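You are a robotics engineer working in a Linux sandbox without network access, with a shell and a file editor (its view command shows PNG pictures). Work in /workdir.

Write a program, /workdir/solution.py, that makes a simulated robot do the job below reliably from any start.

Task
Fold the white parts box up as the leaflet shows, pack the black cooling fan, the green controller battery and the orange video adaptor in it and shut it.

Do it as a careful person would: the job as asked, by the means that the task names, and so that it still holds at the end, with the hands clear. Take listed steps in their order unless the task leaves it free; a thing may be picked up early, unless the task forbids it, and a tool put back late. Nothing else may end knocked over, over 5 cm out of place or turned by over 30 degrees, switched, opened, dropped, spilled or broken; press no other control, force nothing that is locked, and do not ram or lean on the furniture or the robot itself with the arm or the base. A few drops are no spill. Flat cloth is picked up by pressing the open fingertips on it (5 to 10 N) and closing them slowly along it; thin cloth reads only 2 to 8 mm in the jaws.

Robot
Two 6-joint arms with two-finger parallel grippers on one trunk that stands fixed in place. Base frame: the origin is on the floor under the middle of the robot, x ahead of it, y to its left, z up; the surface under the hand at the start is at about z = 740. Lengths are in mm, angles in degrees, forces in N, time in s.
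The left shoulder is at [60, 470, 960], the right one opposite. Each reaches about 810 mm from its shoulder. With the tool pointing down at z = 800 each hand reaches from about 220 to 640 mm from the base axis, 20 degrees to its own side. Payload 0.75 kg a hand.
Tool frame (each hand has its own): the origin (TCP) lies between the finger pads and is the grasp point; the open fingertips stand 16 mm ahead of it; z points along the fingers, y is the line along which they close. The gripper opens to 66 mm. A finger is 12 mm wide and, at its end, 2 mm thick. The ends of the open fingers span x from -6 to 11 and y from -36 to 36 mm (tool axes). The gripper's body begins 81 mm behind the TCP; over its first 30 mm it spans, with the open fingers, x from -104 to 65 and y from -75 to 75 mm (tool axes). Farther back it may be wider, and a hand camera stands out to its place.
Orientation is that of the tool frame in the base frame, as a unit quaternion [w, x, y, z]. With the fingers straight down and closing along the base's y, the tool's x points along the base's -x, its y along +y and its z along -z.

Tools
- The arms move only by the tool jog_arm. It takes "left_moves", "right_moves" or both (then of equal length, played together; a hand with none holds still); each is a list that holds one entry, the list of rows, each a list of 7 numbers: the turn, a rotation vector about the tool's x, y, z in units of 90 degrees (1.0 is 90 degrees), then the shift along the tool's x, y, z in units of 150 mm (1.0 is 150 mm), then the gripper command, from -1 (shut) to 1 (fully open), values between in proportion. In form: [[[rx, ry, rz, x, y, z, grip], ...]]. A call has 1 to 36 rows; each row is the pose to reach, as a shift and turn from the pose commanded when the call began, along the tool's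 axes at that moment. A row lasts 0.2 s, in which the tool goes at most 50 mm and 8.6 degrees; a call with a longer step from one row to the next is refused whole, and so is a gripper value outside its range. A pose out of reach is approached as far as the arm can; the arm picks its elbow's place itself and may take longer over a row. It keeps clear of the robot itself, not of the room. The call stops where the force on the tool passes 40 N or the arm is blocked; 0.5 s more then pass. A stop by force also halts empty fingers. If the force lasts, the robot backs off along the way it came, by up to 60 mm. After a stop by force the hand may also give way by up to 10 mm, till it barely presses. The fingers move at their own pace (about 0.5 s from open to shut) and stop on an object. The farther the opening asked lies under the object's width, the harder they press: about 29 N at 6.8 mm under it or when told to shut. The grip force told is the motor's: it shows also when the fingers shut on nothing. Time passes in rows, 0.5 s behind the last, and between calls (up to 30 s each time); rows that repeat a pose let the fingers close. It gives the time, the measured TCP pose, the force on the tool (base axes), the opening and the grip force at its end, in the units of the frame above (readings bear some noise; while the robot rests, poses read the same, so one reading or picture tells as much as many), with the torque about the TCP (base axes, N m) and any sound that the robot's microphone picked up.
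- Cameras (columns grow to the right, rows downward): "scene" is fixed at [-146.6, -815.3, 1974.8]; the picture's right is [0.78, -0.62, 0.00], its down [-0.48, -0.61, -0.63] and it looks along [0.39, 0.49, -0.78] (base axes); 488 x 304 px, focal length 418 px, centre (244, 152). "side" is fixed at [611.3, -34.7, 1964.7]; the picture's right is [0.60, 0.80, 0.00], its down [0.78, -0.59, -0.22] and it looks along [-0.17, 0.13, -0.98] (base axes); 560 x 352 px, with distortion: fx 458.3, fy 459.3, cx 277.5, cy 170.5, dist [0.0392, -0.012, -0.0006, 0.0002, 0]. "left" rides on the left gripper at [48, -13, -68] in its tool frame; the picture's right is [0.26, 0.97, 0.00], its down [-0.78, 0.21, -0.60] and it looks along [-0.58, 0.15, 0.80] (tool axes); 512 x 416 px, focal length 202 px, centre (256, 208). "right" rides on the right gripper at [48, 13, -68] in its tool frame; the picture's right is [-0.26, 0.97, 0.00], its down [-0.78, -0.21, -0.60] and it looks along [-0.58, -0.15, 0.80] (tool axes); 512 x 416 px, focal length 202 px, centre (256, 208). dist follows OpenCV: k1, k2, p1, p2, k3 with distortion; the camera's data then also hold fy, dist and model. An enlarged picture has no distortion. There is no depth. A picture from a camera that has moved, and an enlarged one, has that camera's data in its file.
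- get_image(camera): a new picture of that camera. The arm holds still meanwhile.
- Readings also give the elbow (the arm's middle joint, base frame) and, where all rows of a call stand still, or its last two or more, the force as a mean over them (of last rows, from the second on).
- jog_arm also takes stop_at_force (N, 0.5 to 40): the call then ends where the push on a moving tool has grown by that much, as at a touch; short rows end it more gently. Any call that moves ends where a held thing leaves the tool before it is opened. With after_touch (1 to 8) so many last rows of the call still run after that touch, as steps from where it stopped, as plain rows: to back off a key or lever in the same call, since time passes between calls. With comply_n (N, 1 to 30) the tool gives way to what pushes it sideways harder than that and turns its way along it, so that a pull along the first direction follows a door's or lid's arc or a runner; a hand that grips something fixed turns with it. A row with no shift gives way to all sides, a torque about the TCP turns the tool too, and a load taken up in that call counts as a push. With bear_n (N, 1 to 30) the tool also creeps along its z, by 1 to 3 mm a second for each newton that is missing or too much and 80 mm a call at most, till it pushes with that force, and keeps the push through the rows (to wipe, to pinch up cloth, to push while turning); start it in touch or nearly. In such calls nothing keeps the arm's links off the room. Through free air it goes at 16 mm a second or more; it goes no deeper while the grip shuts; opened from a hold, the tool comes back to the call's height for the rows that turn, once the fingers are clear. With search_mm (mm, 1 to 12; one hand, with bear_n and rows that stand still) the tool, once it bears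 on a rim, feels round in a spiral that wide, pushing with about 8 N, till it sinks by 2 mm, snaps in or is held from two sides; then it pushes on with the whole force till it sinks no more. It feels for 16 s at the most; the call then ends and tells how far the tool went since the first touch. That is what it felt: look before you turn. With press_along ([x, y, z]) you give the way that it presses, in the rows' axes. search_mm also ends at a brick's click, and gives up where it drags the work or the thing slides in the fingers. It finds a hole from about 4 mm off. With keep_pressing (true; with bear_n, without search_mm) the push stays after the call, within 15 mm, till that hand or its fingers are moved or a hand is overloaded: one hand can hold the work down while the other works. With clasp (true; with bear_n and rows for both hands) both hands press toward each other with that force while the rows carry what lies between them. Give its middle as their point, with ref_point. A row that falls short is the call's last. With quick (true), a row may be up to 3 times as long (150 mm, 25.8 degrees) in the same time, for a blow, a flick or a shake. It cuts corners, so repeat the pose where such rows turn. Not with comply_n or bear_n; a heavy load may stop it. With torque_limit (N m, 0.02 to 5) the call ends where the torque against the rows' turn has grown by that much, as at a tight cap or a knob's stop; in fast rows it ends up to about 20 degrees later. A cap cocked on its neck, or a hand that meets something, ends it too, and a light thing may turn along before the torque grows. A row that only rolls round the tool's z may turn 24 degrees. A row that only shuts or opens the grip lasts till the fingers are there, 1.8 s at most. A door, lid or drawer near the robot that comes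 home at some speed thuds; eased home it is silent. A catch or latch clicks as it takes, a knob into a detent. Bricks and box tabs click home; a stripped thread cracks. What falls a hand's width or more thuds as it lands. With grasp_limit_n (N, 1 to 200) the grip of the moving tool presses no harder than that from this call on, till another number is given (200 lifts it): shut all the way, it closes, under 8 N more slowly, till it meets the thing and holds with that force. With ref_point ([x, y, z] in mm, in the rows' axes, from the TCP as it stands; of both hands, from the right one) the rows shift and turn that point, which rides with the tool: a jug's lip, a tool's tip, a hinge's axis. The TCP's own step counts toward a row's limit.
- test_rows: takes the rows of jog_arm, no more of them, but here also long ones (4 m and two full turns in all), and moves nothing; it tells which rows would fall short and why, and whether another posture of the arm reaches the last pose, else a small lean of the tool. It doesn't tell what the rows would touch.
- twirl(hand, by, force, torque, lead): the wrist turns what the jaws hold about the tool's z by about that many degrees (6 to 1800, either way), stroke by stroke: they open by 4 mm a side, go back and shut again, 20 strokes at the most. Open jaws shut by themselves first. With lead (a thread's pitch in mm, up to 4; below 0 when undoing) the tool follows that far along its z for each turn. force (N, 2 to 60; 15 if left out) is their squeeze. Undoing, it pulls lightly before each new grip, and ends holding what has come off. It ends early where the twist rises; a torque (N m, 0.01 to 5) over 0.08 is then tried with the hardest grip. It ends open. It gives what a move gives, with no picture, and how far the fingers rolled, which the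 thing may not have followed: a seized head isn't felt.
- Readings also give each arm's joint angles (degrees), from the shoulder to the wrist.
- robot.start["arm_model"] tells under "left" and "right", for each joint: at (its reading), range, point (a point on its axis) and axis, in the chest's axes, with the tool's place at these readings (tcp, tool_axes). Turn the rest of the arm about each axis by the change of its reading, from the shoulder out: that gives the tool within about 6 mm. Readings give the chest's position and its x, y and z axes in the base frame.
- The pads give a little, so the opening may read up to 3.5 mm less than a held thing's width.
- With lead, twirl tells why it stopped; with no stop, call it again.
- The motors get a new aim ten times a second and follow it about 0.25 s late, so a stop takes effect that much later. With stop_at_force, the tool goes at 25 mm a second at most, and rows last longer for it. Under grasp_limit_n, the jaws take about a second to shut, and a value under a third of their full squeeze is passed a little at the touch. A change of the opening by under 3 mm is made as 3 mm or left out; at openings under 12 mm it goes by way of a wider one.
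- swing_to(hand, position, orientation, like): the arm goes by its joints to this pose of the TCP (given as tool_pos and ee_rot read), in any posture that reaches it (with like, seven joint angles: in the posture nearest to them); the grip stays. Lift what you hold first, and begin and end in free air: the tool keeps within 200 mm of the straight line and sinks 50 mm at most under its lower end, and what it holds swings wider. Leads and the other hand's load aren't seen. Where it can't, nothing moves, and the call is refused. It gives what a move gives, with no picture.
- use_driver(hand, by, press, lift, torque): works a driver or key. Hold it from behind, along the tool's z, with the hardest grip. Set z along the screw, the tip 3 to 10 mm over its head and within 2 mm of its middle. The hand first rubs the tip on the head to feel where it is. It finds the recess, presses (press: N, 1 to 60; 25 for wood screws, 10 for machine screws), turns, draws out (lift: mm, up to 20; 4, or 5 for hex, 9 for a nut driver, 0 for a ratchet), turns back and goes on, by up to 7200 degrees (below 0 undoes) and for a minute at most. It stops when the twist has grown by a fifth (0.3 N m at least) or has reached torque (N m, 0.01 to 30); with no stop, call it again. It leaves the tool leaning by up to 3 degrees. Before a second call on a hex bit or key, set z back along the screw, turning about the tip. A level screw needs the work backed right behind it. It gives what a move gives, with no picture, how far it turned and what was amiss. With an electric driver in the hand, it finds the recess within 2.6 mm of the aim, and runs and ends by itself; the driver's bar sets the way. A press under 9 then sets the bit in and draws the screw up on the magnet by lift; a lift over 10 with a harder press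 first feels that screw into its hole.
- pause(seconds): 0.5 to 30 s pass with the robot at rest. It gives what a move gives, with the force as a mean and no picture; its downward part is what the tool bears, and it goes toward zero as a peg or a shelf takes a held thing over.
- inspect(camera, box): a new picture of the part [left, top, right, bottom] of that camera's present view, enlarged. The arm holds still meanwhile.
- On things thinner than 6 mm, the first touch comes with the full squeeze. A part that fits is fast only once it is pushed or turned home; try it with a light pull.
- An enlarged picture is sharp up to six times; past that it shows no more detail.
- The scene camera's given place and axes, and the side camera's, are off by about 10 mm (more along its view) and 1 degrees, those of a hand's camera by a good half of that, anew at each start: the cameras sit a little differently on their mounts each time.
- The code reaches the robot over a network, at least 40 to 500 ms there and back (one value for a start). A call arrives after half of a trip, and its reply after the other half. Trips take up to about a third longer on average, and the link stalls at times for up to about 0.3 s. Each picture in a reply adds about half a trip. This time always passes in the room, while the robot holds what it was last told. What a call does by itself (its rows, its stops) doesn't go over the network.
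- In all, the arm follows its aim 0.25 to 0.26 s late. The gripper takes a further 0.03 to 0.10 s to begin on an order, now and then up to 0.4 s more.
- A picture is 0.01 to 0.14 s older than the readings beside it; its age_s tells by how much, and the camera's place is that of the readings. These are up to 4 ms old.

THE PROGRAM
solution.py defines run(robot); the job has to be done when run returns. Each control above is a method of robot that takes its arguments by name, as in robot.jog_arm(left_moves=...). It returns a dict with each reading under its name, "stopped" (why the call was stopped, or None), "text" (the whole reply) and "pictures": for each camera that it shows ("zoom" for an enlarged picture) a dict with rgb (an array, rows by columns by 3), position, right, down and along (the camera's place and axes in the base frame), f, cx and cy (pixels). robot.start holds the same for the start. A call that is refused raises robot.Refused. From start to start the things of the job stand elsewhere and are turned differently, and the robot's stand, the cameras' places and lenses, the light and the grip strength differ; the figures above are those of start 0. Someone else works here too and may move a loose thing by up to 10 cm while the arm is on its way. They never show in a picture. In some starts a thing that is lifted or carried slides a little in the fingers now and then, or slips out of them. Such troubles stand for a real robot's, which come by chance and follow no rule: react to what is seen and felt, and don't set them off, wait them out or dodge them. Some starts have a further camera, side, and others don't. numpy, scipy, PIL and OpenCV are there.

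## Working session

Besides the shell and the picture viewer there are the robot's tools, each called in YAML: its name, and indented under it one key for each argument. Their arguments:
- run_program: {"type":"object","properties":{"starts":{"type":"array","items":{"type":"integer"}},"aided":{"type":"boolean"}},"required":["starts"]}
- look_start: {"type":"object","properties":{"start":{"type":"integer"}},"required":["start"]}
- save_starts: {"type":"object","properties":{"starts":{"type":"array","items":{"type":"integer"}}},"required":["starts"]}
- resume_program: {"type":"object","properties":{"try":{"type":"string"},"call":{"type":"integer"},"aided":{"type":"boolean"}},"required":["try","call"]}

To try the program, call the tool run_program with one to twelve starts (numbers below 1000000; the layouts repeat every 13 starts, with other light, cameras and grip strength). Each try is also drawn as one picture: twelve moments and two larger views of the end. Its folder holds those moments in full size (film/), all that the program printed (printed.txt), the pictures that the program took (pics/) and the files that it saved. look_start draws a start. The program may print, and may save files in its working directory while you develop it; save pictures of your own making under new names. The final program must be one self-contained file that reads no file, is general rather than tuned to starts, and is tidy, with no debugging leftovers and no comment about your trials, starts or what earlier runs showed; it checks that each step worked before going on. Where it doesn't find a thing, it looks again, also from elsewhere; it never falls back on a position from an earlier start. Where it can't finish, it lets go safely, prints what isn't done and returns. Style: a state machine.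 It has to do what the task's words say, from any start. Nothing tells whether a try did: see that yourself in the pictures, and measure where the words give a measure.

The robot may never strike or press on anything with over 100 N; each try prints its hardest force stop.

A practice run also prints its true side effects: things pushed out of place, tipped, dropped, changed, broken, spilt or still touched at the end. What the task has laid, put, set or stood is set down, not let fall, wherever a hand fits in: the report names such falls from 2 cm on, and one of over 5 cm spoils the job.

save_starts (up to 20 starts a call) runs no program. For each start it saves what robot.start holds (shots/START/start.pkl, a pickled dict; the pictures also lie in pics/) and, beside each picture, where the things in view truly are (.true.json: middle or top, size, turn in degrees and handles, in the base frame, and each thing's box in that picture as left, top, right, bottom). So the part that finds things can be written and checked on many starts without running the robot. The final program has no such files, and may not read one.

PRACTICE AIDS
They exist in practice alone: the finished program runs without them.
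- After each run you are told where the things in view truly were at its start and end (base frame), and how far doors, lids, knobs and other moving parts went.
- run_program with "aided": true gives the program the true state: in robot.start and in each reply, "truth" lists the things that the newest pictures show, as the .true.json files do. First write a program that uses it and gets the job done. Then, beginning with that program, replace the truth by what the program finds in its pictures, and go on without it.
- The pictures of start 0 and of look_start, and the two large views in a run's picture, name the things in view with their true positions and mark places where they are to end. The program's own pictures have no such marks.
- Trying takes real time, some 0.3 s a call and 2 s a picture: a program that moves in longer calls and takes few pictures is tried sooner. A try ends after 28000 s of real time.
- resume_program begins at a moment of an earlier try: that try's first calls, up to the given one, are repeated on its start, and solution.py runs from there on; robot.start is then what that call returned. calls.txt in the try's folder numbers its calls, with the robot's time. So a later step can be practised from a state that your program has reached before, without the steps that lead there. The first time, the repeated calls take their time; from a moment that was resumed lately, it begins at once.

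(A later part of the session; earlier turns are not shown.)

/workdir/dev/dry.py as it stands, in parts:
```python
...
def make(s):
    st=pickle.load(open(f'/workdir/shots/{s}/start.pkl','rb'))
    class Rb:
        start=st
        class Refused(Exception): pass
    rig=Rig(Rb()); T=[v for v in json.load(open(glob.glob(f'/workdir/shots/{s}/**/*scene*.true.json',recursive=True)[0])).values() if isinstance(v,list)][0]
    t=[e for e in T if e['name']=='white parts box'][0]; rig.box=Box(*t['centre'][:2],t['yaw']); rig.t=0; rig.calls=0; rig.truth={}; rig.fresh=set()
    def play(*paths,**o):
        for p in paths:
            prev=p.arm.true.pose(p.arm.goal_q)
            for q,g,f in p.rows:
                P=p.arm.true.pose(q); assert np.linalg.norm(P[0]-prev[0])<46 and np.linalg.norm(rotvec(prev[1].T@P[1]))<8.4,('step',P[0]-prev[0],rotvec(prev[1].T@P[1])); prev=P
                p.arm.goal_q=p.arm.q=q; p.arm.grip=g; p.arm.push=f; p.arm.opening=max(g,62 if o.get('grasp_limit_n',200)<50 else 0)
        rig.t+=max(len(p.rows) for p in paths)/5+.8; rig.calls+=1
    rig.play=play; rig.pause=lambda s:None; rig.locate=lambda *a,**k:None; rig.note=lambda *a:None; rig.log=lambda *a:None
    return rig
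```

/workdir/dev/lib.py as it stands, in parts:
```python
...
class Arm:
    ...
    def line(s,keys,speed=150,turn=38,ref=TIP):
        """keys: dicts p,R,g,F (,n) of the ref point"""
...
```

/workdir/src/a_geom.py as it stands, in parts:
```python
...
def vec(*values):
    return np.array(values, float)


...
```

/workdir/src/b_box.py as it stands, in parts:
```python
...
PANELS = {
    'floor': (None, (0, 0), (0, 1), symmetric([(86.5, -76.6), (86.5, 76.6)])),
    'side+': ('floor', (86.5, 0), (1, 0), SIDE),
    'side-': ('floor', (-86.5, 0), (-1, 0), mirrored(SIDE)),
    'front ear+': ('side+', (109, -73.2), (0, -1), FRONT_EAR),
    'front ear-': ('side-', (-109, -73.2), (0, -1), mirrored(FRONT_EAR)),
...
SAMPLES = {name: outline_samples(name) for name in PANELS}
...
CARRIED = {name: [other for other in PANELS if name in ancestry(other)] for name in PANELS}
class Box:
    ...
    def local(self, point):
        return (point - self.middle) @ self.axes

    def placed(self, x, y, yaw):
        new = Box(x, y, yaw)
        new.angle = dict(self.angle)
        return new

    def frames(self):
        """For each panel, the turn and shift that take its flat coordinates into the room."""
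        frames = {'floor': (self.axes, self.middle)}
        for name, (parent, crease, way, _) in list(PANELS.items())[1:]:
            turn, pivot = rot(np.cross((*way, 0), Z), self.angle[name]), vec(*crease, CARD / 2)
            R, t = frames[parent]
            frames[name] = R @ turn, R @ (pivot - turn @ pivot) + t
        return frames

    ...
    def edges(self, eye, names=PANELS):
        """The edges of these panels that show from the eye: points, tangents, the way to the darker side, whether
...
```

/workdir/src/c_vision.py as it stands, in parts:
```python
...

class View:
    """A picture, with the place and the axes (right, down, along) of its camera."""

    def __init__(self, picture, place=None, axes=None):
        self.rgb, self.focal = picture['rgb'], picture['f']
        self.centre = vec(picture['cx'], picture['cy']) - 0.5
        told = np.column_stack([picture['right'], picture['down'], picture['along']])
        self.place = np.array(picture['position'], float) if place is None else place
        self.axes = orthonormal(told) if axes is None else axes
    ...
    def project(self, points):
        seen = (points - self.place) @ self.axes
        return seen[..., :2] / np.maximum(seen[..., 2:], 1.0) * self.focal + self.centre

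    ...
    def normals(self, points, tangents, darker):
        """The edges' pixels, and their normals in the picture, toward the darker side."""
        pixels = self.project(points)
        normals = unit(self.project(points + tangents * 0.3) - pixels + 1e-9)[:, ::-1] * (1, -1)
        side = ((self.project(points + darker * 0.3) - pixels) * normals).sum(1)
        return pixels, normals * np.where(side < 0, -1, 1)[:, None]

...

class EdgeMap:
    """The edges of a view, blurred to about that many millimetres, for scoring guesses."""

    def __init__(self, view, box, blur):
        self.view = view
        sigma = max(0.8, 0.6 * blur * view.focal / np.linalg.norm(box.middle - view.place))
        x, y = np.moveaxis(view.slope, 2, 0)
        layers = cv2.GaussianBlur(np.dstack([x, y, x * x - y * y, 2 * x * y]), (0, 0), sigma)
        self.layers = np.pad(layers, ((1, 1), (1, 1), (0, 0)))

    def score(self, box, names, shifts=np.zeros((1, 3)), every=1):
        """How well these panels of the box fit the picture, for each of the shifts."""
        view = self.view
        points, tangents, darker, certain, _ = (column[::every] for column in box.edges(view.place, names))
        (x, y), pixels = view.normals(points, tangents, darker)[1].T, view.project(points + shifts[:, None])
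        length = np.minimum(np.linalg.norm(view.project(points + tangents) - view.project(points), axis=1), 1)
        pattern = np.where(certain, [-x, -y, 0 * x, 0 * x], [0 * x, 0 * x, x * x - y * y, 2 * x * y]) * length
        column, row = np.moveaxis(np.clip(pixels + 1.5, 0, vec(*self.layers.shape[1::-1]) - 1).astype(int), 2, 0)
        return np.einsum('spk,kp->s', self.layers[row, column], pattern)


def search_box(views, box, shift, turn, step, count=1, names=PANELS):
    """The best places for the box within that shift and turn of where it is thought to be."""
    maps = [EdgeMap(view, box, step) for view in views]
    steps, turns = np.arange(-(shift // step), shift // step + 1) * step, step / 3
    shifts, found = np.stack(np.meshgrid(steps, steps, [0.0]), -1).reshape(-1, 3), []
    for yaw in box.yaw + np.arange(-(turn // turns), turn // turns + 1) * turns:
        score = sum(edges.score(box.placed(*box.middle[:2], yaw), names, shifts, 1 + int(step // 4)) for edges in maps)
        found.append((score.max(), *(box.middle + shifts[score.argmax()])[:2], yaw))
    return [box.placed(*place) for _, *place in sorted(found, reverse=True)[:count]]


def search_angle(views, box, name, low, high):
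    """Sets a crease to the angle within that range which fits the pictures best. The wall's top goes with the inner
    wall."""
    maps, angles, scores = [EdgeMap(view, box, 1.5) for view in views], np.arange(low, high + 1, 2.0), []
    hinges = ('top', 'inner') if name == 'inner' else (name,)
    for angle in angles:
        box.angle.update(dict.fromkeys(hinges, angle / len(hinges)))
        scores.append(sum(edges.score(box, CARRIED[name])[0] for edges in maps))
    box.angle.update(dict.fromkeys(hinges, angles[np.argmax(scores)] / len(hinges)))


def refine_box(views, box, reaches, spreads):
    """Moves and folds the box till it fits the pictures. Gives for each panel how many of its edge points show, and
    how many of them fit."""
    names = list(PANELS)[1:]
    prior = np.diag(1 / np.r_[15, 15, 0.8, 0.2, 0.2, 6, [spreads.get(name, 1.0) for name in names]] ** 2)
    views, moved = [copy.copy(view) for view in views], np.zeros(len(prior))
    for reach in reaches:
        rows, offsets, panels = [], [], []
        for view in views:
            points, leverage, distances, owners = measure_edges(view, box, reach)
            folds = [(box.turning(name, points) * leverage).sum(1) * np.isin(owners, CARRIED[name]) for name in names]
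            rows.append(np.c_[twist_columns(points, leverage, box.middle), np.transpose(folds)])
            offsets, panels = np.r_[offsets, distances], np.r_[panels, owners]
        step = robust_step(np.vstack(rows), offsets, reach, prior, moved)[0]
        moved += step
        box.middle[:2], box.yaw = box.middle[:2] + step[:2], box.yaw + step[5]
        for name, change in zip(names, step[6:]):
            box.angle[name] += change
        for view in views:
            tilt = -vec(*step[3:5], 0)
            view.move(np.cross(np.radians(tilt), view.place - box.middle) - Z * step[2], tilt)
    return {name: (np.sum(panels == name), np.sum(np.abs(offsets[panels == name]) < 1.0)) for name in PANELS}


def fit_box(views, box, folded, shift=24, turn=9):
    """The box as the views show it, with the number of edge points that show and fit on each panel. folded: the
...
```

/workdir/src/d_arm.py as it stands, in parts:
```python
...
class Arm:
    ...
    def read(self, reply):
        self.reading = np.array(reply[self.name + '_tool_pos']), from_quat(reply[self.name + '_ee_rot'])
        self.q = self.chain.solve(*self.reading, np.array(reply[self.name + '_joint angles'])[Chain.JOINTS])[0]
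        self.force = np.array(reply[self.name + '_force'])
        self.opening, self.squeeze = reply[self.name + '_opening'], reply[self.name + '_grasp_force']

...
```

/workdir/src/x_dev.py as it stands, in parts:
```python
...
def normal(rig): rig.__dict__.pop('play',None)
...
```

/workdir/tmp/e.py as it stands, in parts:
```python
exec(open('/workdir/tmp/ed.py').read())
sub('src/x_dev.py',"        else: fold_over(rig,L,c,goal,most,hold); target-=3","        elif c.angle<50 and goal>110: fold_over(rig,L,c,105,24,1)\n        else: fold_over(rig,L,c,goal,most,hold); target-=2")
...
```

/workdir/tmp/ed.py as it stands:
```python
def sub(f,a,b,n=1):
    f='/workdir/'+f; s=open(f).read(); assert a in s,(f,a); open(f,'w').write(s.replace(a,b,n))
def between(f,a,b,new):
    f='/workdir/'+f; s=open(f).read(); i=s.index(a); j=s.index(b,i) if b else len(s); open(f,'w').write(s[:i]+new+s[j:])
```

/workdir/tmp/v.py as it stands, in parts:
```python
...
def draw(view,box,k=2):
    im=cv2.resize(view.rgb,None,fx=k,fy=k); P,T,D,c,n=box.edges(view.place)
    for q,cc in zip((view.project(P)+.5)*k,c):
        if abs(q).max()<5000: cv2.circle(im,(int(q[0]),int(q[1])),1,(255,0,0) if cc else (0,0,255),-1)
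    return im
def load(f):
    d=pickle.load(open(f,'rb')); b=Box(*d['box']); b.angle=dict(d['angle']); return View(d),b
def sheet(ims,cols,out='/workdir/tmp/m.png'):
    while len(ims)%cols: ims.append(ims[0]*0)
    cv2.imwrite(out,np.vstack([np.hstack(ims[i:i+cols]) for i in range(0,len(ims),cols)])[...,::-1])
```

```bash
cd /workdir; for f in f1 f4 f5 f6 f7 f8 f9 f10; do echo "#### $f"; cat dev/$f.py; done; cat tmp/t5.py tmp/v.py tmp/l.sh tmp/off.py dev/mk.sh; ls cal shots/0 shots/0/pics
```

```text
#### f1
def run(robot):
    rig=Rig(robot); t=time.process_time()
    try: calibrate(rig)
    except Failed as e: print('FAILED',e); return
    rig.note('cpu',time.process_time()-t,'box',rig.box.middle,rig.box.yaw); rig.log('truth')
    save_state(rig,'cal')
#### f4
TRIES=[(16,8,30,2),(22,6,30,2),(22,10,20,2),(14,6,40,2)]
def fold_flap(rig,L,name,later,target,first,k0=0):
    over=first
    for attempt in range(7):
        hand=(1,-1)[stage(rig,L,[flap_poses(name,h) for h in(1,-1)],[[flap_poses(n,h) for h in(1,-1)] for n in later])]
        c=Crease(rig.box,name,hand); rig.reach(L,c.at(10,85),c.axes(0)); rig.locate(L); c=Crease(rig.box,name,hand)
        rig.log(f'--- {name} {hand} at {c.angle:.0f}')
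        if c.angle>target: return
        if c.angle<8: p=TRIES[(attempt+k0)%4]; rig.note('try',p); scoop(rig,L,c,*p)
        elif c.angle<33: scoop(rig,L,c,24,8,20,4)
        else: fold_over(rig,L,c,over,10); over+=8
        rig.picture('scene'); rig.box=true_box(rig)
@guarded
def run(robot):
    rig=cached_rig(robot); L=rig.left
    names=sorted(('side+','side-'),key=lambda n:Crease(rig.box,n).origin[0])
    for i,name in enumerate(names): fold_flap(rig,L,name,names[i+1:],85,150,i+int(rig.box.middle[0])%2*2)
    save_state(rig,'sides')
#### f5
@guarded
def run(robot):
    rig=load_state(robot,'/workdir/runs/040_start1/ears.pkl'); L=rig.left
    rig.locate(L)
    fold_flap(rig,L,'top',['front'],78,145); save_state(rig,'top')
    fold_flap(rig,L,'front',[],50,93,34); save_state(rig,'front')
    hand=-1; tip,axes,w=roll_steps(rig.box,hand)[0]; rig.reach(L,tip+Z*25,axes); rig.locate(L)
    stepwise(rig,4,lambda:True); roll_in(rig,L,hand); normal(rig); rig.locate(L); save_state(rig,'rolled')
#### f6
@guarded
def run(robot):
    rig=load_state(robot,'/workdir/runs/042_start1/front.pkl'); L,R=rig.arms
    rig.locate(L)
    move_to(rig,L,380,200,-14,1); move_to(rig,L,375,85,-14,-1)
    hold_down(rig,L,rig.box.at(0,170,CARD),frame(-Z,Y)); rig.locate(L); show(rig,'held'); rig.log('held',L)
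    flat=rig.box.placed(0,0,0)
    ok=[(h,l) for l in(0,10,-10,20,-20,30,-30) for h in(1,-1) if feasible(rig,R,here(rig),[(s[0]-Z*TABLE,s[1]) for s in roll_steps(flat,h,l)]).all()]
    rig.note(ok); hand,lean=ok[0]; rig.choice=ok[0]
    tip,axes,w,_=roll_steps(rig.box,hand,lean)[0]; rig.reach(R,tip+Z*25,axes); rig.locate(R); save_state(rig,'ready')
    stepwise(rig,4,lambda:True); roll_in(rig,R,hand,lean); normal(rig); rig.locate(R); show(rig,'end'); save_state(rig,'rolled')
#### f7
@guarded
def run(robot):
    rig=load_state(robot,'/workdir/runs/044_start1/ready.pkl'); L,R=rig.arms
    bear(rig,L,16); rig.locate(R)
    way=pick_way(rig,R,roll_steps); steps=roll_steps(rig.box,*way); rig.reach(R,*steps[0][:2])
    stepwise(rig,6); follow(rig,R,steps); rig.play(Path(R).to(grip=0).wait(0.6)); normal(rig); open_and_lift(rig,R,55)
    rig.log('L',L); let_up(rig,L); rig.log('L',L); rig.locate(R); show(rig,'end'); save_state(rig,'rolled')
#### f8
@guarded
def run(robot):
    rig=load_state(robot,'/workdir/runs/050_start1/ready.pkl'); L,R=rig.arms
    let_up(rig,L); sync(rig); rig.play(Path(L).to(rig.box.at(0,170,CARD)).to(push=-16*Z)); rig.log('L',L); save_state(rig,'ready')
    steps=roll_steps(rig.box,-1,(-12,-12))
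    stepwise(rig,4); follow(rig,R,steps,grasp_limit_n=12); rig.play(Path(R).to(grip=0).wait(0.6)); save_state(rig,'pinched')
    stepwise(rig,1)
    rig.play(Path(R).to(push=-25*Z,rows=5))
    rig.note(rig.call('pause',seconds=1).keys())
    normal(rig); open_and_lift(rig,R,55)
    rig.log('L',L); let_up(rig,L); rig.log('L',L); rig.locate(R); show(rig,'end'); save_state(rig,'rolled')
#### f9
@guarded
def run(robot):
    rig=load_state(robot,'/workdir/runs/040_start1/ears.pkl'); L,R=rig.arms; sync(rig); rig.locate(L)
    fold_flap(rig,L,'inner',['front'],76,146,42,4); save_state(rig,'inner')
    if rig.box.angle['inner']<50: return
    fold_flap(rig,L,'front',[],45,93,34,4); save_state(rig,'front')
    if rig.box.angle['front']<35: return
    move_to(rig,L,380,220,0,1); move_to(rig,L,350,75,10,-1)
    hold_down(rig,L,rig.box.at(0,170,CARD),frame(-Z,Y)); rig.log('held',L); show(rig,'ready')
    steps=roll_steps(rig.box,-1,(-12,-12)); rig.reach(R,*steps[0][:2]); rig.locate(R); save_state(rig,'ready')
    steps=roll_steps(rig.box,-1,(-12,-12))
    stepwise(rig,4); follow(rig,R,steps,grasp_limit_n=12); rig.play(Path(R).to(grip=0).wait(0.6)); save_state(rig,'pinched')
    stepwise(rig,1)
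    rig.play(Path(R).to(push=-25*Z,rows=5))
    normal(rig); open_and_lift(rig,R,55)
    rig.log('L',L); let_up(rig,L); rig.log('L',L); rig.locate(R); show(rig,'end'); save_state(rig,'rolled')
#### f10
@guarded
def run(robot):
    rig=load_state(robot,'/workdir/runs/063_start1/inner.pkl'); L,R=rig.arms; sync(rig); rig.locate(L)
    move_to(rig,L,420,260,-20,1)
    fold_flap(rig,L,'front',[],45,93,34,4); save_state(rig,'front')
    if rig.box.angle['front']<35: return
    move_to(rig,L,380,220,0,1); move_to(rig,L,350,75,10,-1)
    hold_down(rig,L,rig.box.at(0,170,CARD),frame(-Z,Y)); rig.log('held',L); show(rig,'ready')
    steps=roll_steps(rig.box,-1,(-12,-12)); rig.reach(R,*steps[0][:2]); rig.locate(R); save_state(rig,'ready')
    steps=roll_steps(rig.box,-1,(-12,-12))
    stepwise(rig,4); follow(rig,R,steps,grasp_limit_n=12); rig.play(Path(R).to(grip=0).wait(0.6)); save_state(rig,'pinched')
    stepwise(rig,1)
    rig.play(Path(R).to(push=-25*Z,rows=5))
    normal(rig); open_and_lift(rig,R,55)
    rig.log('L',L); let_up(rig,L); rig.log('L',L); rig.locate(R); show(rig,'end'); save_state(rig,'rolled')
exec(open('/workdir/tmp/v.py').read())
rng=np.random.default_rng(0)
RANGE={'inner':(0,130),'back':(0,92),'lid':(0,95)}
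fs=[f for r in sys.argv[1:] for f in sorted(glob.glob(f'/workdir/runs/{r}*/view*.pkl'))]
for f in fs:
    v,b=load(f); tip=v.place+v.axes@vec(0,40,95); fr=b.frames()
    near=min(['side+','side-','front ear+','front ear-','back ear+','back ear-','front','inner','wing+','wing-','flap'],key=lambda n:np.linalg.norm((fr[n][0]@vec(*PANELS[n][1],0)+fr[n][1]-tip)[:2]))
    g=b.placed(*(vec(*b.middle[:2],b.yaw)+rng.uniform(-1,1,3)*(12,12,5)))
    for n in g.angle:
        if g.angle[n]>5: g.angle[n]+=rng.normal()*1.5
    g.angle[near]=30
    t=time.time(); r,c=fit_box([v],g,{near:RANGE.get(near,(0,100))}); t=time.time()-t
    A=lambda x:x.angle[near]+x.angle['top']*(near=='inner')
    S,F=np.sum(list(c.values()),0); d=b.local(r.middle)
    print(f[14:-4].replace('_start','s').replace('/view',':'),f'{near:10s} {A(b):4.0f} d{A(r)-A(b):5.1f} pos {d[0]:5.1f} {d[1]:5.1f} {r.yaw-b.yaw:5.1f} n{S} {F/max(S,1):.2f} own {c[near][0]}/{c[near][1]} {t:.1f}s')
import sys,pickle,time,json,glob
for f in('a_geom','b_box','c_vision'): exec(open(f'/workdir/src/{f}.py').read())
np.set_printoptions(precision=2,suppress=True,linewidth=200)
TRUE={'floor':'','side+':' right side','side-':' left side','front ear+':' right front ear','front ear-':' left front ear','back ear+':' right back ear','back ear-':' left back ear','front':' front wall','top':' wall top','inner':' inner wall','back':' back wall','lid':' lid','wing+':' right lid wing','wing-':' left lid wing','flap':' lid flap'}
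def draw(view,box,k=2):
    im=cv2.resize(view.rgb,None,fx=k,fy=k); P,T,D,c,n=box.edges(view.place)
    for q,cc in zip((view.project(P)+.5)*k,c):
        if abs(q).max()<5000: cv2.circle(im,(int(q[0]),int(q[1])),1,(255,0,0) if cc else (0,0,255),-1)
    return im
def load(f):
    d=pickle.load(open(f,'rb')); b=Box(*d['box']); b.angle=dict(d['angle']); return View(d),b
def sheet(ims,cols,out='/workdir/tmp/m.png'):
    while len(ims)%cols: ims.append(ims[0]*0)
    cv2.imwrite(out,np.vstack([np.hstack(ims[i:i+cols]) for i in range(0,len(ims),cols)])[...,::-1])
#!/bin/bash
# l.sh [grep pattern] : logs of the newest run (all its starts)
cd /workdir; n=${N:-$(ls runs | tail -1 | cut -d_ -f1)}; for d in runs/${n}_start${S:-*}; do echo "== $d"; grep -E -- "${1:-.}" $d/log.txt | tail -${T:-200} | sed -e 's/  */ /g; s/\[ /[/g' | cut -c1-${W:-260}; tail -3 $d/printed.txt | cut -c1-300; done
import glob,os,sys
os.chdir('/workdir/tmp')
exec(''.join(open(f).read() for f in sorted(glob.glob('/workdir/src/[a-x]_*.py'))))
def why(rig,arm,box,poses):
    for tip,axes in poses:
        t,R=box.at(*tip),box.axes@axes; tool=t-R@TIP; q=arm.true.estimate(tool[None],R[None])[0]; s=hand_spheres(arm.side,40)[10:]
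        print(np.round(t),np.round(q),'margin %.0f room %.0f'%(arm.true.margin(q),rig.room_gap(arm,tool+s[:,:3]@R.T,s[:,3])))
def picture_map(rig,tests,yaw,xs=range(260,601,20),ys=range(420,-141,-20)):
    P=np.array([(x,y,yaw) for y in ys for x in xs],float); M=[t(P).reshape(len(ys),-1) for t in tests]
    for i,y in enumerate(ys): print(f'{y:5d} '+' | '.join(''.join('#' if v else '.' for v in m[i]) for m in M))
#!/bin/bash
cd /workdir; cat src/[a-x]_*.py "$@" > solution.py; python3 -m py_compile solution.py
cal:
307_175_1070_276_-83_1069.pkl
342_88_970_354_-220_1044.pkl
457_257_970_345_-72_1022.pkl

shots/0:
pics
start.pkl

shots/0/pics:
000_left.json
000_left.png
000_left.true.json
000_right.json
000_right.png
000_right.true.json
000_scene.json
000_scene.png
000_scene.true.json
000_side.json
000_side.png
000_side.true.json
```

View /workdir/start0/pics/000_scene.png

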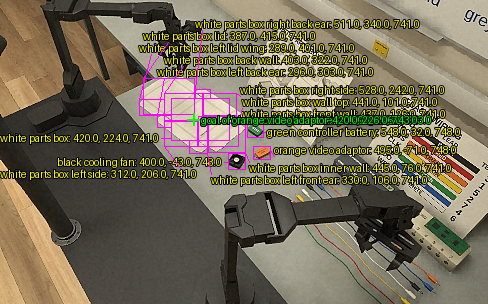

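```bash
cd /workdir; cat > tmp/top.py <<'E'
exec(open('/workdir/tmp/v.py').read())
ims=[]
for s in range(13):
    d=pickle.load(open(f'/workdir/shots/{s}/start.pkl','rb')); v=View(d['pictures']['scene'])
    xs=np.arange(900,100,-2.5); ys=np.arange(650,-550,-2.5)
    P=np.stack([*np.meshgrid(xs,ys,indexing='ij'),np.full((len(xs),len(ys)),740.)],-1)
    px=v.project(P).astype(np.float32); im=cv2.remap(v.rgb,px[...,0],px[...,1],cv2.INTER_LINEAR)
    for x in range(200,900,200): cv2.line(im,(0,int((900-x)/2.5)),(8,int((900-x)/2.5)),(255,0,0)); cv2.putText(im,str(x),(10,int((900-x)/2.5)+4),0,.35,(255,255,0))
    for y in range(-400,601,200): cv2.putText(im,str(y),(int((650-y)/2.5)-8,315),0,.35,(255,255,0))
    cv2.putText(im,str(s),(440,20),0,.7,(255,0,0),2); ims.append(im)
sheet(ims[:12],3)
E
python3 tmp/top.py; python3 - <<'E'
import json
for t in json.load(open('/workdir/shots/0/pics/000_scene.true.json')):
    if 'parts box ' not in t['name']: print(t)
E
```

```text
Traceback (most recent call last):
  File "<stdin>", line 3, in <module>
TypeError: string indices must be integers, not 'str'
```

View /workdir/tmp/m.png

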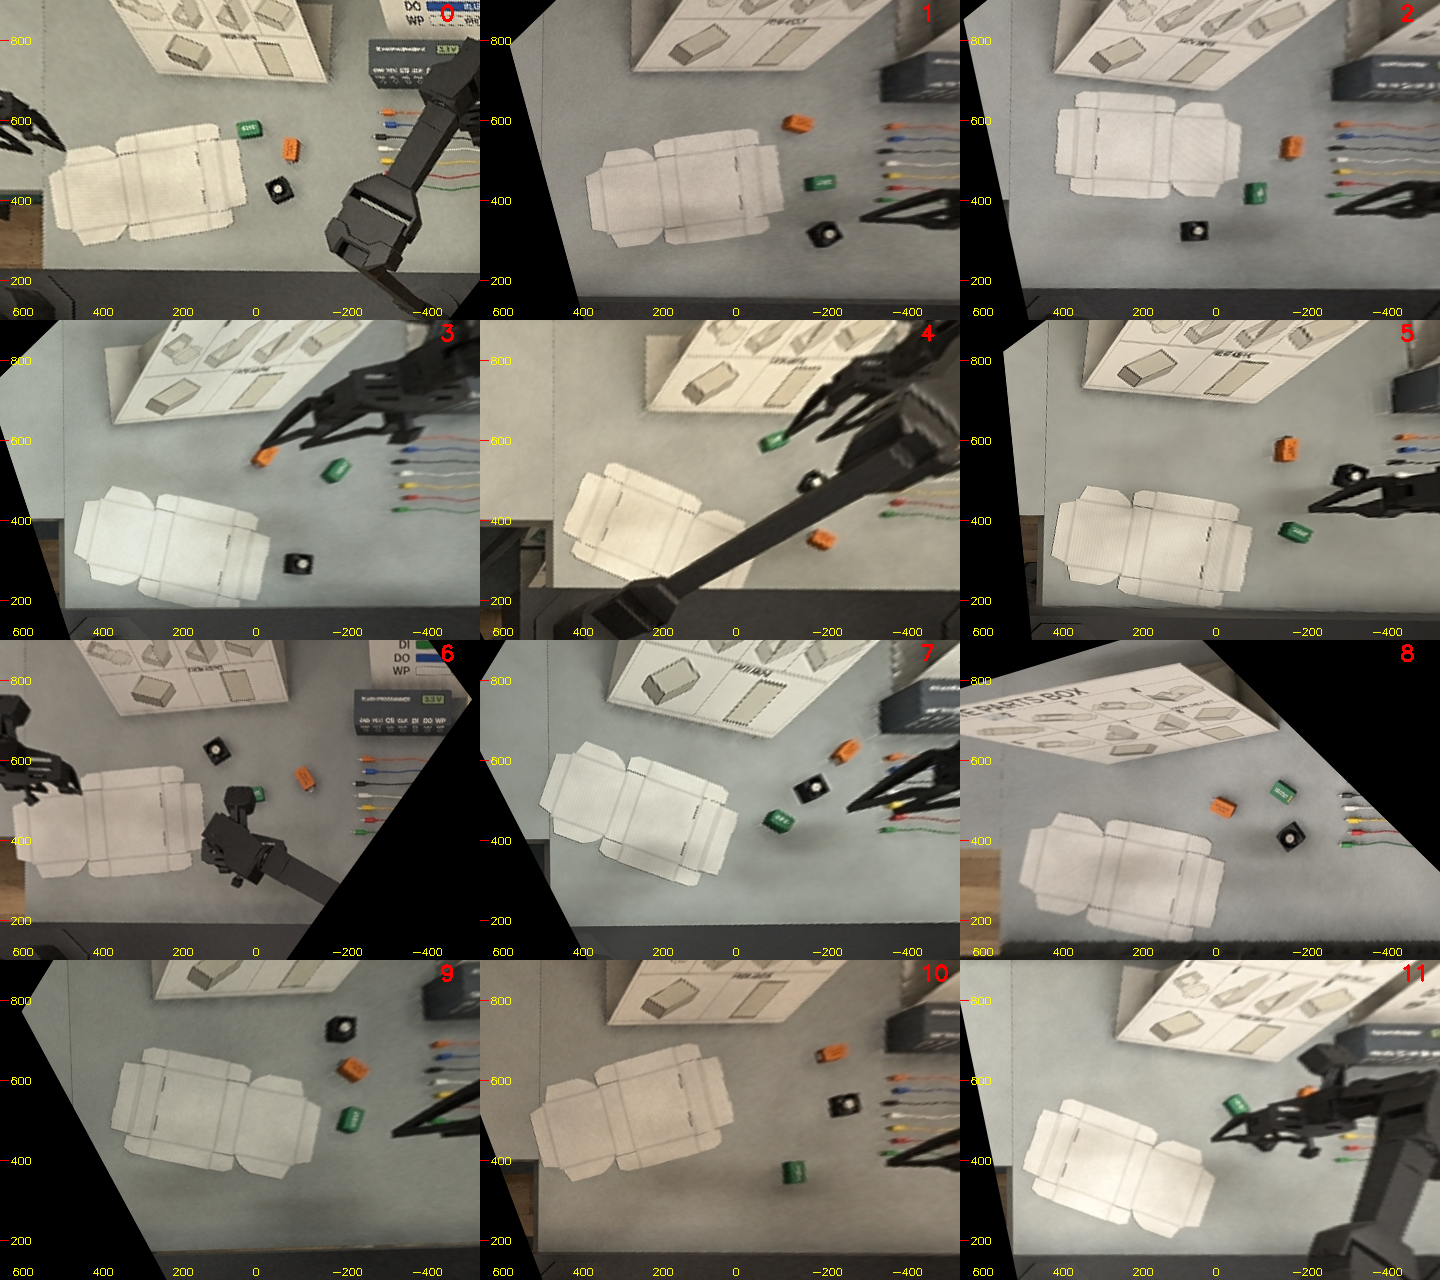

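```bash
cd /workdir; ls runs | grep -v "start1$" | tr '\n' ' '; echo; for d in $(ls -d runs/*start3 runs/*start12); do if [ -f $d/log.txt ]; then echo == $d; grep -E -- "---|slid|FAIL|!!|shift" $d/log.txt | head -12 | cut -c1-160; tail -1 $d/printed.txt | cut -c1-200; fi; done; python3 -c "
import json
d=json.load(open('/workdir/shots/0/pics/000_scene.true.json'));print(type(d),list(d)[:5])
for t in d['things']:
    if 'parts box ' not in t['name']: print(t)
"
```

```text
002_start0 003_start7 009_start6 022_start0 022_start2 022_start3 022_start6 025_start0 025_start12 025_start2 025_start3 026_start0 026_start12 026_start3 027_start2 035_start12 035_start3 035_start9 053_start16 053_start9 054_start16 
== runs/026_start12
   !! left hand out of reach, approached as far as the arm can: row 14 (row 14: the arm would meet the robot's body; short by 9.0 mm and 5.0 degrees)
   !! left hand out of reach, approached as far as the arm can: row 1 (row 1: the arm would meet the robot's body; short by 15.0 mm and 8.0 degrees)
   !! left hand out of reach, approached as far as the arm can: row 20 (row 20: joint 6 at its end (1 is at the shoulder); short by 13.0 mm and 9.0 degrees)
   !! left hand out of reach, approached as far as the arm can: row 2 (row 2: joint 6 at its end (1 is at the shoulder); short by 20.0 mm and 5.0 degrees)
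   !! left hand out of reach, approached as far as the arm can: row 1 (row 1: joint 6 at its end (1 is at the shoulder); short by 30.0 mm and 7.0 degrees)
   !! left hand out of reach, approached as far as the arm can: row 1 (row 1: joint 6 at its end (1 is at the shoulder); short by 16.0 mm and 8.0 degrees)
   !! stopped in row 7 (left hand): the force on the tool passed its limit at 45 N (the readings are from after the stop); the commanded pose is now the measure
FAILED stopped in row 7 (left hand): the force on the tool passed its limit at 45 N (the readings are from after the stop); the commanded pose is now the measured one
== runs/026_start3
   !! left hand out of reach, approached as far as the arm can: row 3 (row 3: the arm would meet the robot's body; short by 8.0 mm and 4.0 degrees)
   !! left hand out of reach, approached as far as the arm can: row 1 (row 1: the arm would meet the robot's body; short by 16.0 mm and 8.0 degrees)
   !! left hand out of reach, approached as far as the arm can: row 2 (row 2: the arm would meet the robot's body; short by 15.0 mm and 5.0 degrees)
   !! left hand out of reach, approached as far as the arm can: row 2 (row 2: the arm would meet the robot's body; short by 10.0 mm and 2.0 degrees)
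   !! left hand out of reach, approached as far as the arm can: row 3 (row 3: joint 6 at its end (1 is at the shoulder); short by 7.0 mm and 4.0 degrees)
   !! left hand out of reach, approached as far as the arm can: row 7 (row 7: the arm would meet the robot's body; short by 11.0 mm and 8.0 degrees)
   !! left hand out of reach, approached as far as the arm can: row 1 (row 1: the arm would meet the robot's body; short by 20.0 mm and 8.0 degrees)
   !! left hand out of reach, approached as far as the arm can: row 1 (row 1: the arm would meet the robot's body; short by 37.0 mm and 4.0 degrees)
   !! left hand out of reach, approached as far as the arm can: row 7 (row 7: joint 6 at its end (1 is at the shoulder); short by 5.0 mm and 7.0 degrees)
   !! left hand out of reach, approached as far as the arm can: row 1 (row 1: joint 6 at its end (1 is at the shoulder); short by 7.0 mm and 8.0 degrees)
   !! left hand out of reach, approached as far as the arm can: row 5 (row 5: the arm would meet the robot's body; short by 6.0 mm and 4.0 degrees)
FAILED the left camera has too few views of the box
== runs/035_start12
172s shift [1.7 6.6 0.1]
181s #63 --- side+ 1 at 0: [437, 334, 741] 157 
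213s #78 --- side+ 1 at 0: [431, 339, 741] 157 
245s #93 --- side+ 1 at 0: [420, 344, 741] 158 
277s #107 --- side+ 1 at 17: [416, 347, 742] 158 
309s #121 --- side+ 1 at 33: [431, 339, 742] 157 
345s #135 --- side+ 1 at 78: [448, 332, 742] 157 
379s #149 --- side+ 1 at 84: [458, 326, 741] 156 
425s #168 --- side- -1 at 1: [463, 379, 742] 140 
454s #181 --- side- -1 at 1: [456, 376, 741] 140 
488s #196 --- side- -1 at 27: [441, 379, 741] 139 
520s #210 --- side- -1 at 39: [423, 390, 741] 140 
FAILED stopped in row 3 (left hand): the force on the tool passed its limit at 40 N (the readings are from after the stop); the commanded pose is now the measured one
== runs/035_start3
151s shift [-6.9  0.1  0.2]
FAILED the box does not slide as it should
<class 'dict'> ['time_s', 'things']
{'name': 'white parts box', 'centre': [420.0, 224.0, 741.0], 'size': [173.0, 153.0, 3.0], 'yaw': 10.0, 'tilt': 0, 'foot_top_z': [740.0, 743.0], 'box': [171, 98, 229, 140]}
{'name': 'black cooling fan', 'centre': [400.0, -43.0, 748.0], 'size': [50.0, 50.0, 16.0], 'yaw': 25.0, 'tilt': 0, 'foot_top_z': [740.0, 756.0], 'box': [228, 153, 245, 169]}
{'name': 'green controller battery', 'centre': [548.0, 32.0, 748.0], 'size': [54.0, 34.0, 16.0], 'yaw': -80.0, 'tilt': 0, 'foot_top_z': [740.0, 756.0], 'box': [247, 124, 263, 137]}
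{'name': 'orange video adaptor', 'centre': [495.0, -71.0, 748.0], 'size': [61.0, 32.0, 16.0], 'yaw': 175.0, 'tilt': 0, 'foot_top_z': [740.0, 756.0], 'box': [253, 146, 270, 159]}
```

```bash
cd /workdir; cat runs/035_start3/calls.txt | tail -22 | cut -c1-150; cat runs/035_start12/log.txt | tail -60 | sed -e 's/  */ /g' | cut -c1-150; python3 - <<'E'
import pickle,glob
for f in sorted(glob.glob('/workdir/runs/035_start3/view*.pkl')): print(pickle.load(open(f,'rb'))['box'])
E
```

```text
68 151.8 s get_image
69 152.0 s get_image
70 156.1 s jog_arm
71 157.7 s jog_arm
72 161.6 s jog_arm
73 161.7 s get_image
74 161.8 s get_image
75 163.1 s jog_arm
76 164.7 s jog_arm
77 168.3 s jog_arm
78 168.4 s get_image
79 168.5 s get_image
80 169.6 s jog_arm
81 171.2 s jog_arm
82 174.8 s jog_arm
83 174.8 s get_image
84 175.1 s get_image
85 176.2 s jog_arm
86 177.8 s jog_arm
87 181.2 s jog_arm
88 181.3 s get_image
89 181.4 s get_image
213s #78 --- side+ 1 at 0: [431, 339, 741] 157 
213s try (22, 6, 30, 2)
228s level -0.4 -0.5 gap -0.2
234s #87 closed: [427, 341, 741] 157 | l e[-4.7 0.4 0. ] F[ 1 2 19] w58.6 g5.8
239s planned [58. 41.7 53.4] inside 15.1
239s #88 cranked: [420, 344, 741] 158 | l e[-3.6 1.3 -8.2] F[-3 1 1] w0.0 g0.1
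242s #89 scooped: [420, 344, 741] 158 | l e[ 0.1 -0.4 -0.6] F[-1 0 -6] w66.0 g0.0
245s #93 --- side+ 1 at 0: [420, 344, 741] 158 
245s try (22, 10, 20, 2)
258s level -0.3 -0.7 gap 0.3
264s #101 closed: [419, 345, 741] 158 | l e[-3. 0.6 0.4] F[-1 1 14] w56.2 g8.9
271s planned [56.1 41.8 52. ] inside 12.7
271s #102 cranked: [416, 347, 742] 158 side+=17 | l e[-3.3 2. -5.5] F[-3 2 2] w9.7 g0.1
274s #103 scooped: [416, 347, 742] 158 | l e[-0.1 0.3 1.2] F[-2 -1 -6] w66.0 g0.2
277s #107 --- side+ 1 at 17: [416, 347, 742] 158 
295s #115 closed: [415, 348, 741] 158 | l e[ 1. -0.6 -0.8] F[-2 0 14] w61.4 g8.0
303s planned [76.7 42. 50. ] inside 19.4
303s #116 cranked: [427, 341, 741] 157 side+=61 | l e[-1.7 1.8 -3.8] F[-4 1 6] w38.3 g6.1
306s #117 scooped: [431, 339, 742] 157 side+=33 | l e[2.5 0.2 1.7] F[-1 0 -7] w66.0 g0.0
309s #121 --- side+ 1 at 33: [431, 339, 742] 157 
328s planned 150 inside 24.7 w 13.0
328s #129 folded: [435, 338, 741] 157 side+=134 | l e[-2.9 1.8 -2.1] F[-5 0 11] w11.0 g4.2
339s #130 held: [440, 335, 741] 157 side+=127 | l e[-1.3 1.2 -2.5] F[-11 2 14] w10.4 g0.2
343s #131 released: [448, 332, 742] 157 side+=78 | l e[ 5.4 -0.8 1.6] F[-1 0 -7] w65.6 g0.0
345s #135 --- side+ 1 at 78: [448, 332, 742] 157 
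362s planned 158 inside 34.0 w 14.9
362s #143 folded: [447, 332, 741] 157 side+=141 front ear+=-14 back ear+=-14 | l e[-9. 3.9 -0.9] F[-15 6 21] w14.2 g8.4
373s #144 held: [448, 331, 741] 157 front ear+=-17 back ear+=-17 | l e[-7.6 3.5 -0.8] F[-8 4 19] w14.2 g5.7
376s #145 released: [458, 326, 741] 156 side+=84 front ear+=-6 back ear+=-6 | l e[ 1.1 0.6 -0.1] F[ 0 0 -6] w66.0 g0.1
379s #149 --- side+ 1 at 84: [458, 326, 741] 156 
396s planned 166 inside 34.0 w 10.7
396s #157 folded: [462, 325, 741] 157 side+=144 front ear+=-18 back ear+=-19 | l e[-6.6 5.4 -0.3] F[-13 4 23] w11.3 g9.2
407s #158 held: [463, 325, 741] 157 side+=147 front ear+=-26 back ear+=-26 | l e[-5.3 5.1 -0.8] F[-14 5 23] w10.4 g8.9
411s #159 released: [473, 320, 741] 156 side+=87 front ear+=-11 back ear+=-12 | l e[3.4 0.8 2.3] F[-1 0 -6] w65.6 g0.0
425s #168 --- side- -1 at 1: [463, 379, 742] 140 
425s try (22, 6, 30, 2)
437s level -0.7 -0.5 gap 0.1
443s #175 closed: [461, 380, 741] 140 | l e[-1.7 -0.6 -0.2] F[-3 1 20] w64.0 g3.4
448s planned [64.6 42.1 55.8] inside 20.5
448s #176 cranked: [458, 375, 741] 139 | l e[-19.8 2.1 -19.3] F[0 0 3] w0.0 g13.4
452s #177 scooped: [456, 376, 741] 140 | l e[1.2 1.1 0.4] F[ 2 0 -6] w66.0 g0.1
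454s #181 --- side- -1 at 1: [456, 376, 741] 140 
454s try (22, 10, 20, 2)
469s level -0.6 -0.5 gap -0.1
476s #190 closed: [453, 377, 741] 139 | l e[-4.7 1.7 -0.3] F[ 7 -2 16] w63.4 g8.7
482s planned [62.6 41.9 56. ] inside 19.9
482s #191 cranked: [443, 378, 741] 138 side-=27 | l e[-17. -0.8 -17.3] F[ 2 -1 3] w0.0 g4.7
486s #192 scooped: [441, 379, 741] 139 | l e[-4.6 1.4 -0.8] F[-1 0 -6] w65.5 g0.1
488s #196 --- side- -1 at 27: [441, 379, 741] 139 
506s #204 closed: [439, 380, 741] 139 side-=23 | l e[-1.5 1.1 -0.6] F[ 0 0 22] w58.8 g6.4
514s planned [89. 42. 43.5] inside 19.5
514s #205 cranked: [424, 388, 741] 140 side-=66 | l e[-2.1 -2.4 -3. ] F[ 2 -2 10] w37.8 g8.2
518s #206 scooped: [423, 390, 741] 140 side-=39 | l e[5.2 1. 6.4] F[ 2 0 -6] w65.6 g0.0
520s #210 --- side- -1 at 39: [423, 390, 741] 140 
538s planned 150 inside 27.4 w 15.1
538s #218 folded: [407, 397, 741] 140 side-=116 | l e[-4.5 -5. -1.6] F[ 6 -2 9] w13.0 g0.0
549s #219 held: [407, 397, 741] 140 | l e[-5.2 -4.9 -1.8] F[ 4 -1 9] w12.6 g0.0
553s #220 released: [405, 400, 741] 140 side-=68 | l e[ 2. -0.4 3.4] F[ 0 0 -6] w66.0 g0.1
555s #224 --- side- -1 at 68: [405, 400, 741] 140 
 !! stopped in row 3 (left hand): the force on the tool passed its limit at 40 N (the readings are from after the stop); the commanded pose is now the
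(np.float64(310.107811432215), np.float64(171.12734184686929), np.float64(-13.750405171761031))
(np.float64(314.107811432215), np.float64(171.12734184686929), np.float64(-13.750405171761031))
(np.float64(328.107811432215), np.float64(170.12734184686929), np.float64(-13.750405171761031))
(np.float64(328.107811432215), np.float64(170.12734184686929), np.float64(-13.750405171761031))
```

```bash
cd /workdir; cat tmp/ed.py; python3 - <<'E'
exec(open('/workdir/tmp/ed.py').read())
f='src/c_vision.py'
between(f,'class EdgeMap:','def search_box','''class EdgeMap:
    """The edges of a view, blurred to about that many millimetres, for scoring guesses. Edges at the known points
    count for nothing, and a guess loses the toll wherever it expects an edge."""

    def __init__(self, view, box, blur, known=(), toll=0.0):
        self.view, free = view, view.usable.copy()
        scale = view.focal / np.linalg.norm(box.middle - view.place)
        for pixel in np.clip(view.project(np.reshape(known, (-1, 3))), -99, 9999).round().astype(int).tolist():
            cv2.circle(free, pixel, 3, 0, -1)
        x, y = np.moveaxis(view.slope, 2, 0)
        layers = np.dstack([x, y, x * x - y * y, 2 * x * y, np.full_like(x, -toll)]) * free[..., None]
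        self.layers = np.pad(cv2.GaussianBlur(layers, (0, 0), max(0.8, 0.6 * blur * scale)), ((1, 1), (1, 1), (0, 0)))

    def score(self, box, names, shifts=np.zeros((1, 3)), every=1):
        """How well these panels of the box fit the picture, for each of the shifts."""
        view = self.view
        points, tangents, darker, certain, _ = (column[::every] for column in box.edges(view.place, names))
        (x, y), pixels = view.normals(points, tangents, darker)[1].T, view.project(points + shifts[:, None])
        length = np.minimum(np.linalg.norm(view.project(points + tangents) - view.project(points), axis=1), 1)
        pattern = [-x * certain, -y * certain, (x * x - y * y) * ~certain, 2 * x * y * ~certain, np.ones_like(x)]
        column, row = np.moveaxis(np.clip(pixels + 1.5, 0, vec(*self.layers.shape[1::-1]) - 1).astype(int), 2, 0)
        return np.einsum('spk,kp->s', self.layers[row, column], pattern * length)


''')
between(f,'def search_angle','def refine_box','''def search_angle(views, box, name, low, high):
    """Sets a crease to the angle within that range which fits the pictures best."""
    R, t = box.frames()[name]
    others, crease = [other for other in PANELS if other not in CARRIED[name]], SAMPLES[name][0][~SAMPLES[name][2]]
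    maps = [EdgeMap(view, box, 1.5, np.r_[box.edges(view.place, others)[0], crease @ R.T + t], TOLL) for view in views]
    angles, scores = np.arange(low, high + 1, 2.0), []
    for angle in angles:
        box.fold(name, angle)
        scores.append(sum(edges.score(box, CARRIED[name])[0] for edges in maps))
    box.fold(name, angles[np.argmax(scores)])


''')
sub(f,'class View:','TOLL = 0.15\n\n\nclass View:')
sub('src/b_box.py','''    def frames(self):''','''    def folded(self, name):
        """A crease's angle. The two creases of the wall's narrow top count as one, the inner wall's."""
        return self.angle[name] + self.angle['top'] * (name == 'inner')

    def fold(self, name, angle):
        self.angle.update({'top': angle / 2, 'inner': angle / 2} if name == 'inner' else {name: angle})

    def frames(self):''')
E
cat > tmp/t6.py <<'E'
exec(open('/workdir/tmp/v.py').read())
from multiprocessing import Pool
if len(sys.argv)>1: exec(sys.argv[1])
fs=sorted(glob.glob('/workdir/runs/*/view*.pkl'))
def cases():
    out=[]; prev=None
    for f in fs:
        d=pickle.load(open(f,'rb')); a=dict(d['angle']); a['inner']+=a.pop('top'); run=f.split('/')[3]
        if prev and prev[0]==run:
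            ch={n:abs(a[n]-prev[1][n]) for n in a}; n=max(ch,key=ch.get)
            if ch[n]>4: out.append((f,n))
        prev=(run,a)
    return out
def one(c):
    f,near=c; rng=np.random.default_rng(sum(map(ord,f)))
    v,b=load(f); g=b.placed(*(vec(*b.middle[:2],b.yaw)+rng.uniform(-1,1,3)*(12,12,5)))
    for n in g.angle:
        if g.angle[n]>5: g.angle[n]+=rng.normal()*1.5
    A=b.folded(near); lo=max(0,A-rng.uniform(15,50)); hi=min(A+rng.uniform(15,50),182 if near=='inner' else 100); g.fold(near,(lo+hi)/2)
    t=time.time(); r,cn=fit_box([v],g,{near:(lo,hi)}); t=time.time()-t
    S,F=np.sum(list(cn.values()),0); d=b.local(r.middle)
    return f[14:-4].replace('_start','s').replace('/view',':'),near,A,r.folded(near)-A,np.hypot(*d[:2]),r.yaw-b.yaw,S,F/max(S,1),cn[near],t
with Pool(2) as p: R=p.map(one,cases())
bad=[r for r in R if abs(r[3])>6 or r[4]>5]
print(len(R),'bad',len(bad),'med',np.median([abs(r[3]) for r in R]),np.median([r[4] for r in R]),'share q',np.percentile([r[7] for r in R],[5,25,50]),'t',np.mean([r[-1] for r in R]))
for r in bad[:30]: print('%s %s %.0f d%.0f pos%.1f %.1f n%d %.2f %s'%r[:-1])
E
OMP_NUM_THREADS=1 python3 tmp/t6.py
```

```text
def sub(f,a,b,n=1):
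    f='/workdir/'+f; s=open(f).read(); assert a in s,(f,a); open(f,'w').write(s.replace(a,b,n))
def between(f,a,b,new):
    f='/workdir/'+f; s=open(f).read(); i=s.index(a); j=s.index(b,i) if b else len(s); open(f,'w').write(s[:i]+new+s[j:])
147 bad 41 med 1.0765674862766659 1.8610884789598412 share q [0.11 0.57 0.77] t 0.563855250676473
027s1:07 side+ 8 d22 pos26.9 8.4 n42 0.00 (np.int64(29), np.int64(0))
035s12:03 side+ 17 d-9 pos1.7 0.6 n151 0.97 (np.int64(38), np.int64(38))
035s12:07 back ear+ -12 d11 pos1.1 0.4 n218 0.72 (np.int64(1), np.int64(0))
045s1:01 inner 78 d-22 pos19.2 0.3 n384 0.14 (np.int64(24), np.int64(8))
047s1:01 inner 159 d4 pos11.6 -0.3 n181 0.32 (np.int64(70), np.int64(16))
049s1:01 inner 96 d11 pos2.6 0.0 n190 0.81 (np.int64(86), np.int64(60))
064s1:01 side+ 81 d11 pos3.7 3.0 n208 0.41 (np.int64(102), np.int64(41))
064s1:04 front 37 d-11 pos1.6 -0.5 n404 0.72 (np.int64(9), np.int64(2))
073s1:03 wing+ 48 d-45 pos3.0 -0.7 n264 0.58 (np.int64(0), np.int64(0))
074s1:03 lid 46 d2 pos12.1 -0.3 n293 0.56 (np.int64(0), np.int64(0))
077s1:01 back 91 d-19 pos7.6 3.0 n63 0.48 (np.int64(0), np.int64(0))
077s1:02 back ear+ 108 d-34 pos10.2 2.0 n85 0.40 (np.int64(0), np.int64(0))
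077s1:07 lid 67 d6 pos1.8 -0.1 n76 0.79 (np.int64(0), np.int64(0))
077s1:08 flap 95 d-4 pos12.2 -0.7 n166 0.42 (np.int64(5), np.int64(5))
077s1:14 flap 88 d-24 pos1.0 0.9 n141 0.67 (np.int64(48), np.int64(28))
077s1:17 lid 48 d38 pos6.6 0.2 n192 0.43 (np.int64(5), np.int64(0))
079s1:01 back 91 d-30 pos1.3 -0.5 n228 0.63 (np.int64(0), np.int64(0))
079s1:02 lid 44 d25 pos3.6 -0.5 n214 0.45 (np.int64(0), np.int64(0))
079s1:04 lid 54 d-47 pos1.9 -0.5 n213 0.55 (np.int64(0), np.int64(0))
079s1:05 lid 60 d-18 pos18.1 -0.5 n172 0.30 (np.int64(0), np.int64(0))
079s1:07 lid 68 d-27 pos0.6 -0.4 n312 0.42 (np.int64(0), np.int64(0))
079s1:09 flap 92 d-31 pos18.3 -0.6 n197 0.52 (np.int64(58), np.int64(33))
079s1:14 flap 96 d-3 pos28.3 -0.6 n298 0.45 (np.int64(52), np.int64(10))
079s1:15 lid 84 d-37 pos15.1 -0.5 n361 0.39 (np.int64(0), np.int64(0))
079s1:19 back 73 d-40 pos15.0 -0.7 n302 0.38 (np.int64(0), np.int64(0))
081s1:01 back 91 d-23 pos1.5 -0.1 n218 0.49 (np.int64(0), np.int64(0))
081s1:02 lid 48 d19 pos1.4 -0.2 n179 0.59 (np.int64(0), np.int64(0))
081s1:03 lid 56 d-46 pos1.2 -0.1 n180 0.57 (np.int64(0), np.int64(0))
081s1:04 lid 63 d-16 pos33.3 -0.3 n145 0.22 (np.int64(0), np.int64(0))
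081s1:05 lid 68 d-25 pos42.0 -0.2 n186 0.07 (np.int64(0), np.int64(0))
```

```bash
cd /workdir; cat > tmp/t7.py <<'E'
exec(open('/workdir/tmp/v.py').read())
ims=[]
for a in sys.argv[1:]:
    r,k=a.split(':'); r,s=r.split('s'); v,b=load(f'/workdir/runs/{r}_start{s}/view{k}.pkl'); im=draw(v,b,1); cv2.putText(im,a,(5,20),0,.6,(255,255,0),2); ims.append(im)
sheet(ims,3)
E
python3 tmp/t7.py 035s12:03 045s1:01 049s1:01 064s1:01 064s1:04 073s1:03
```

```text
(no output)
```

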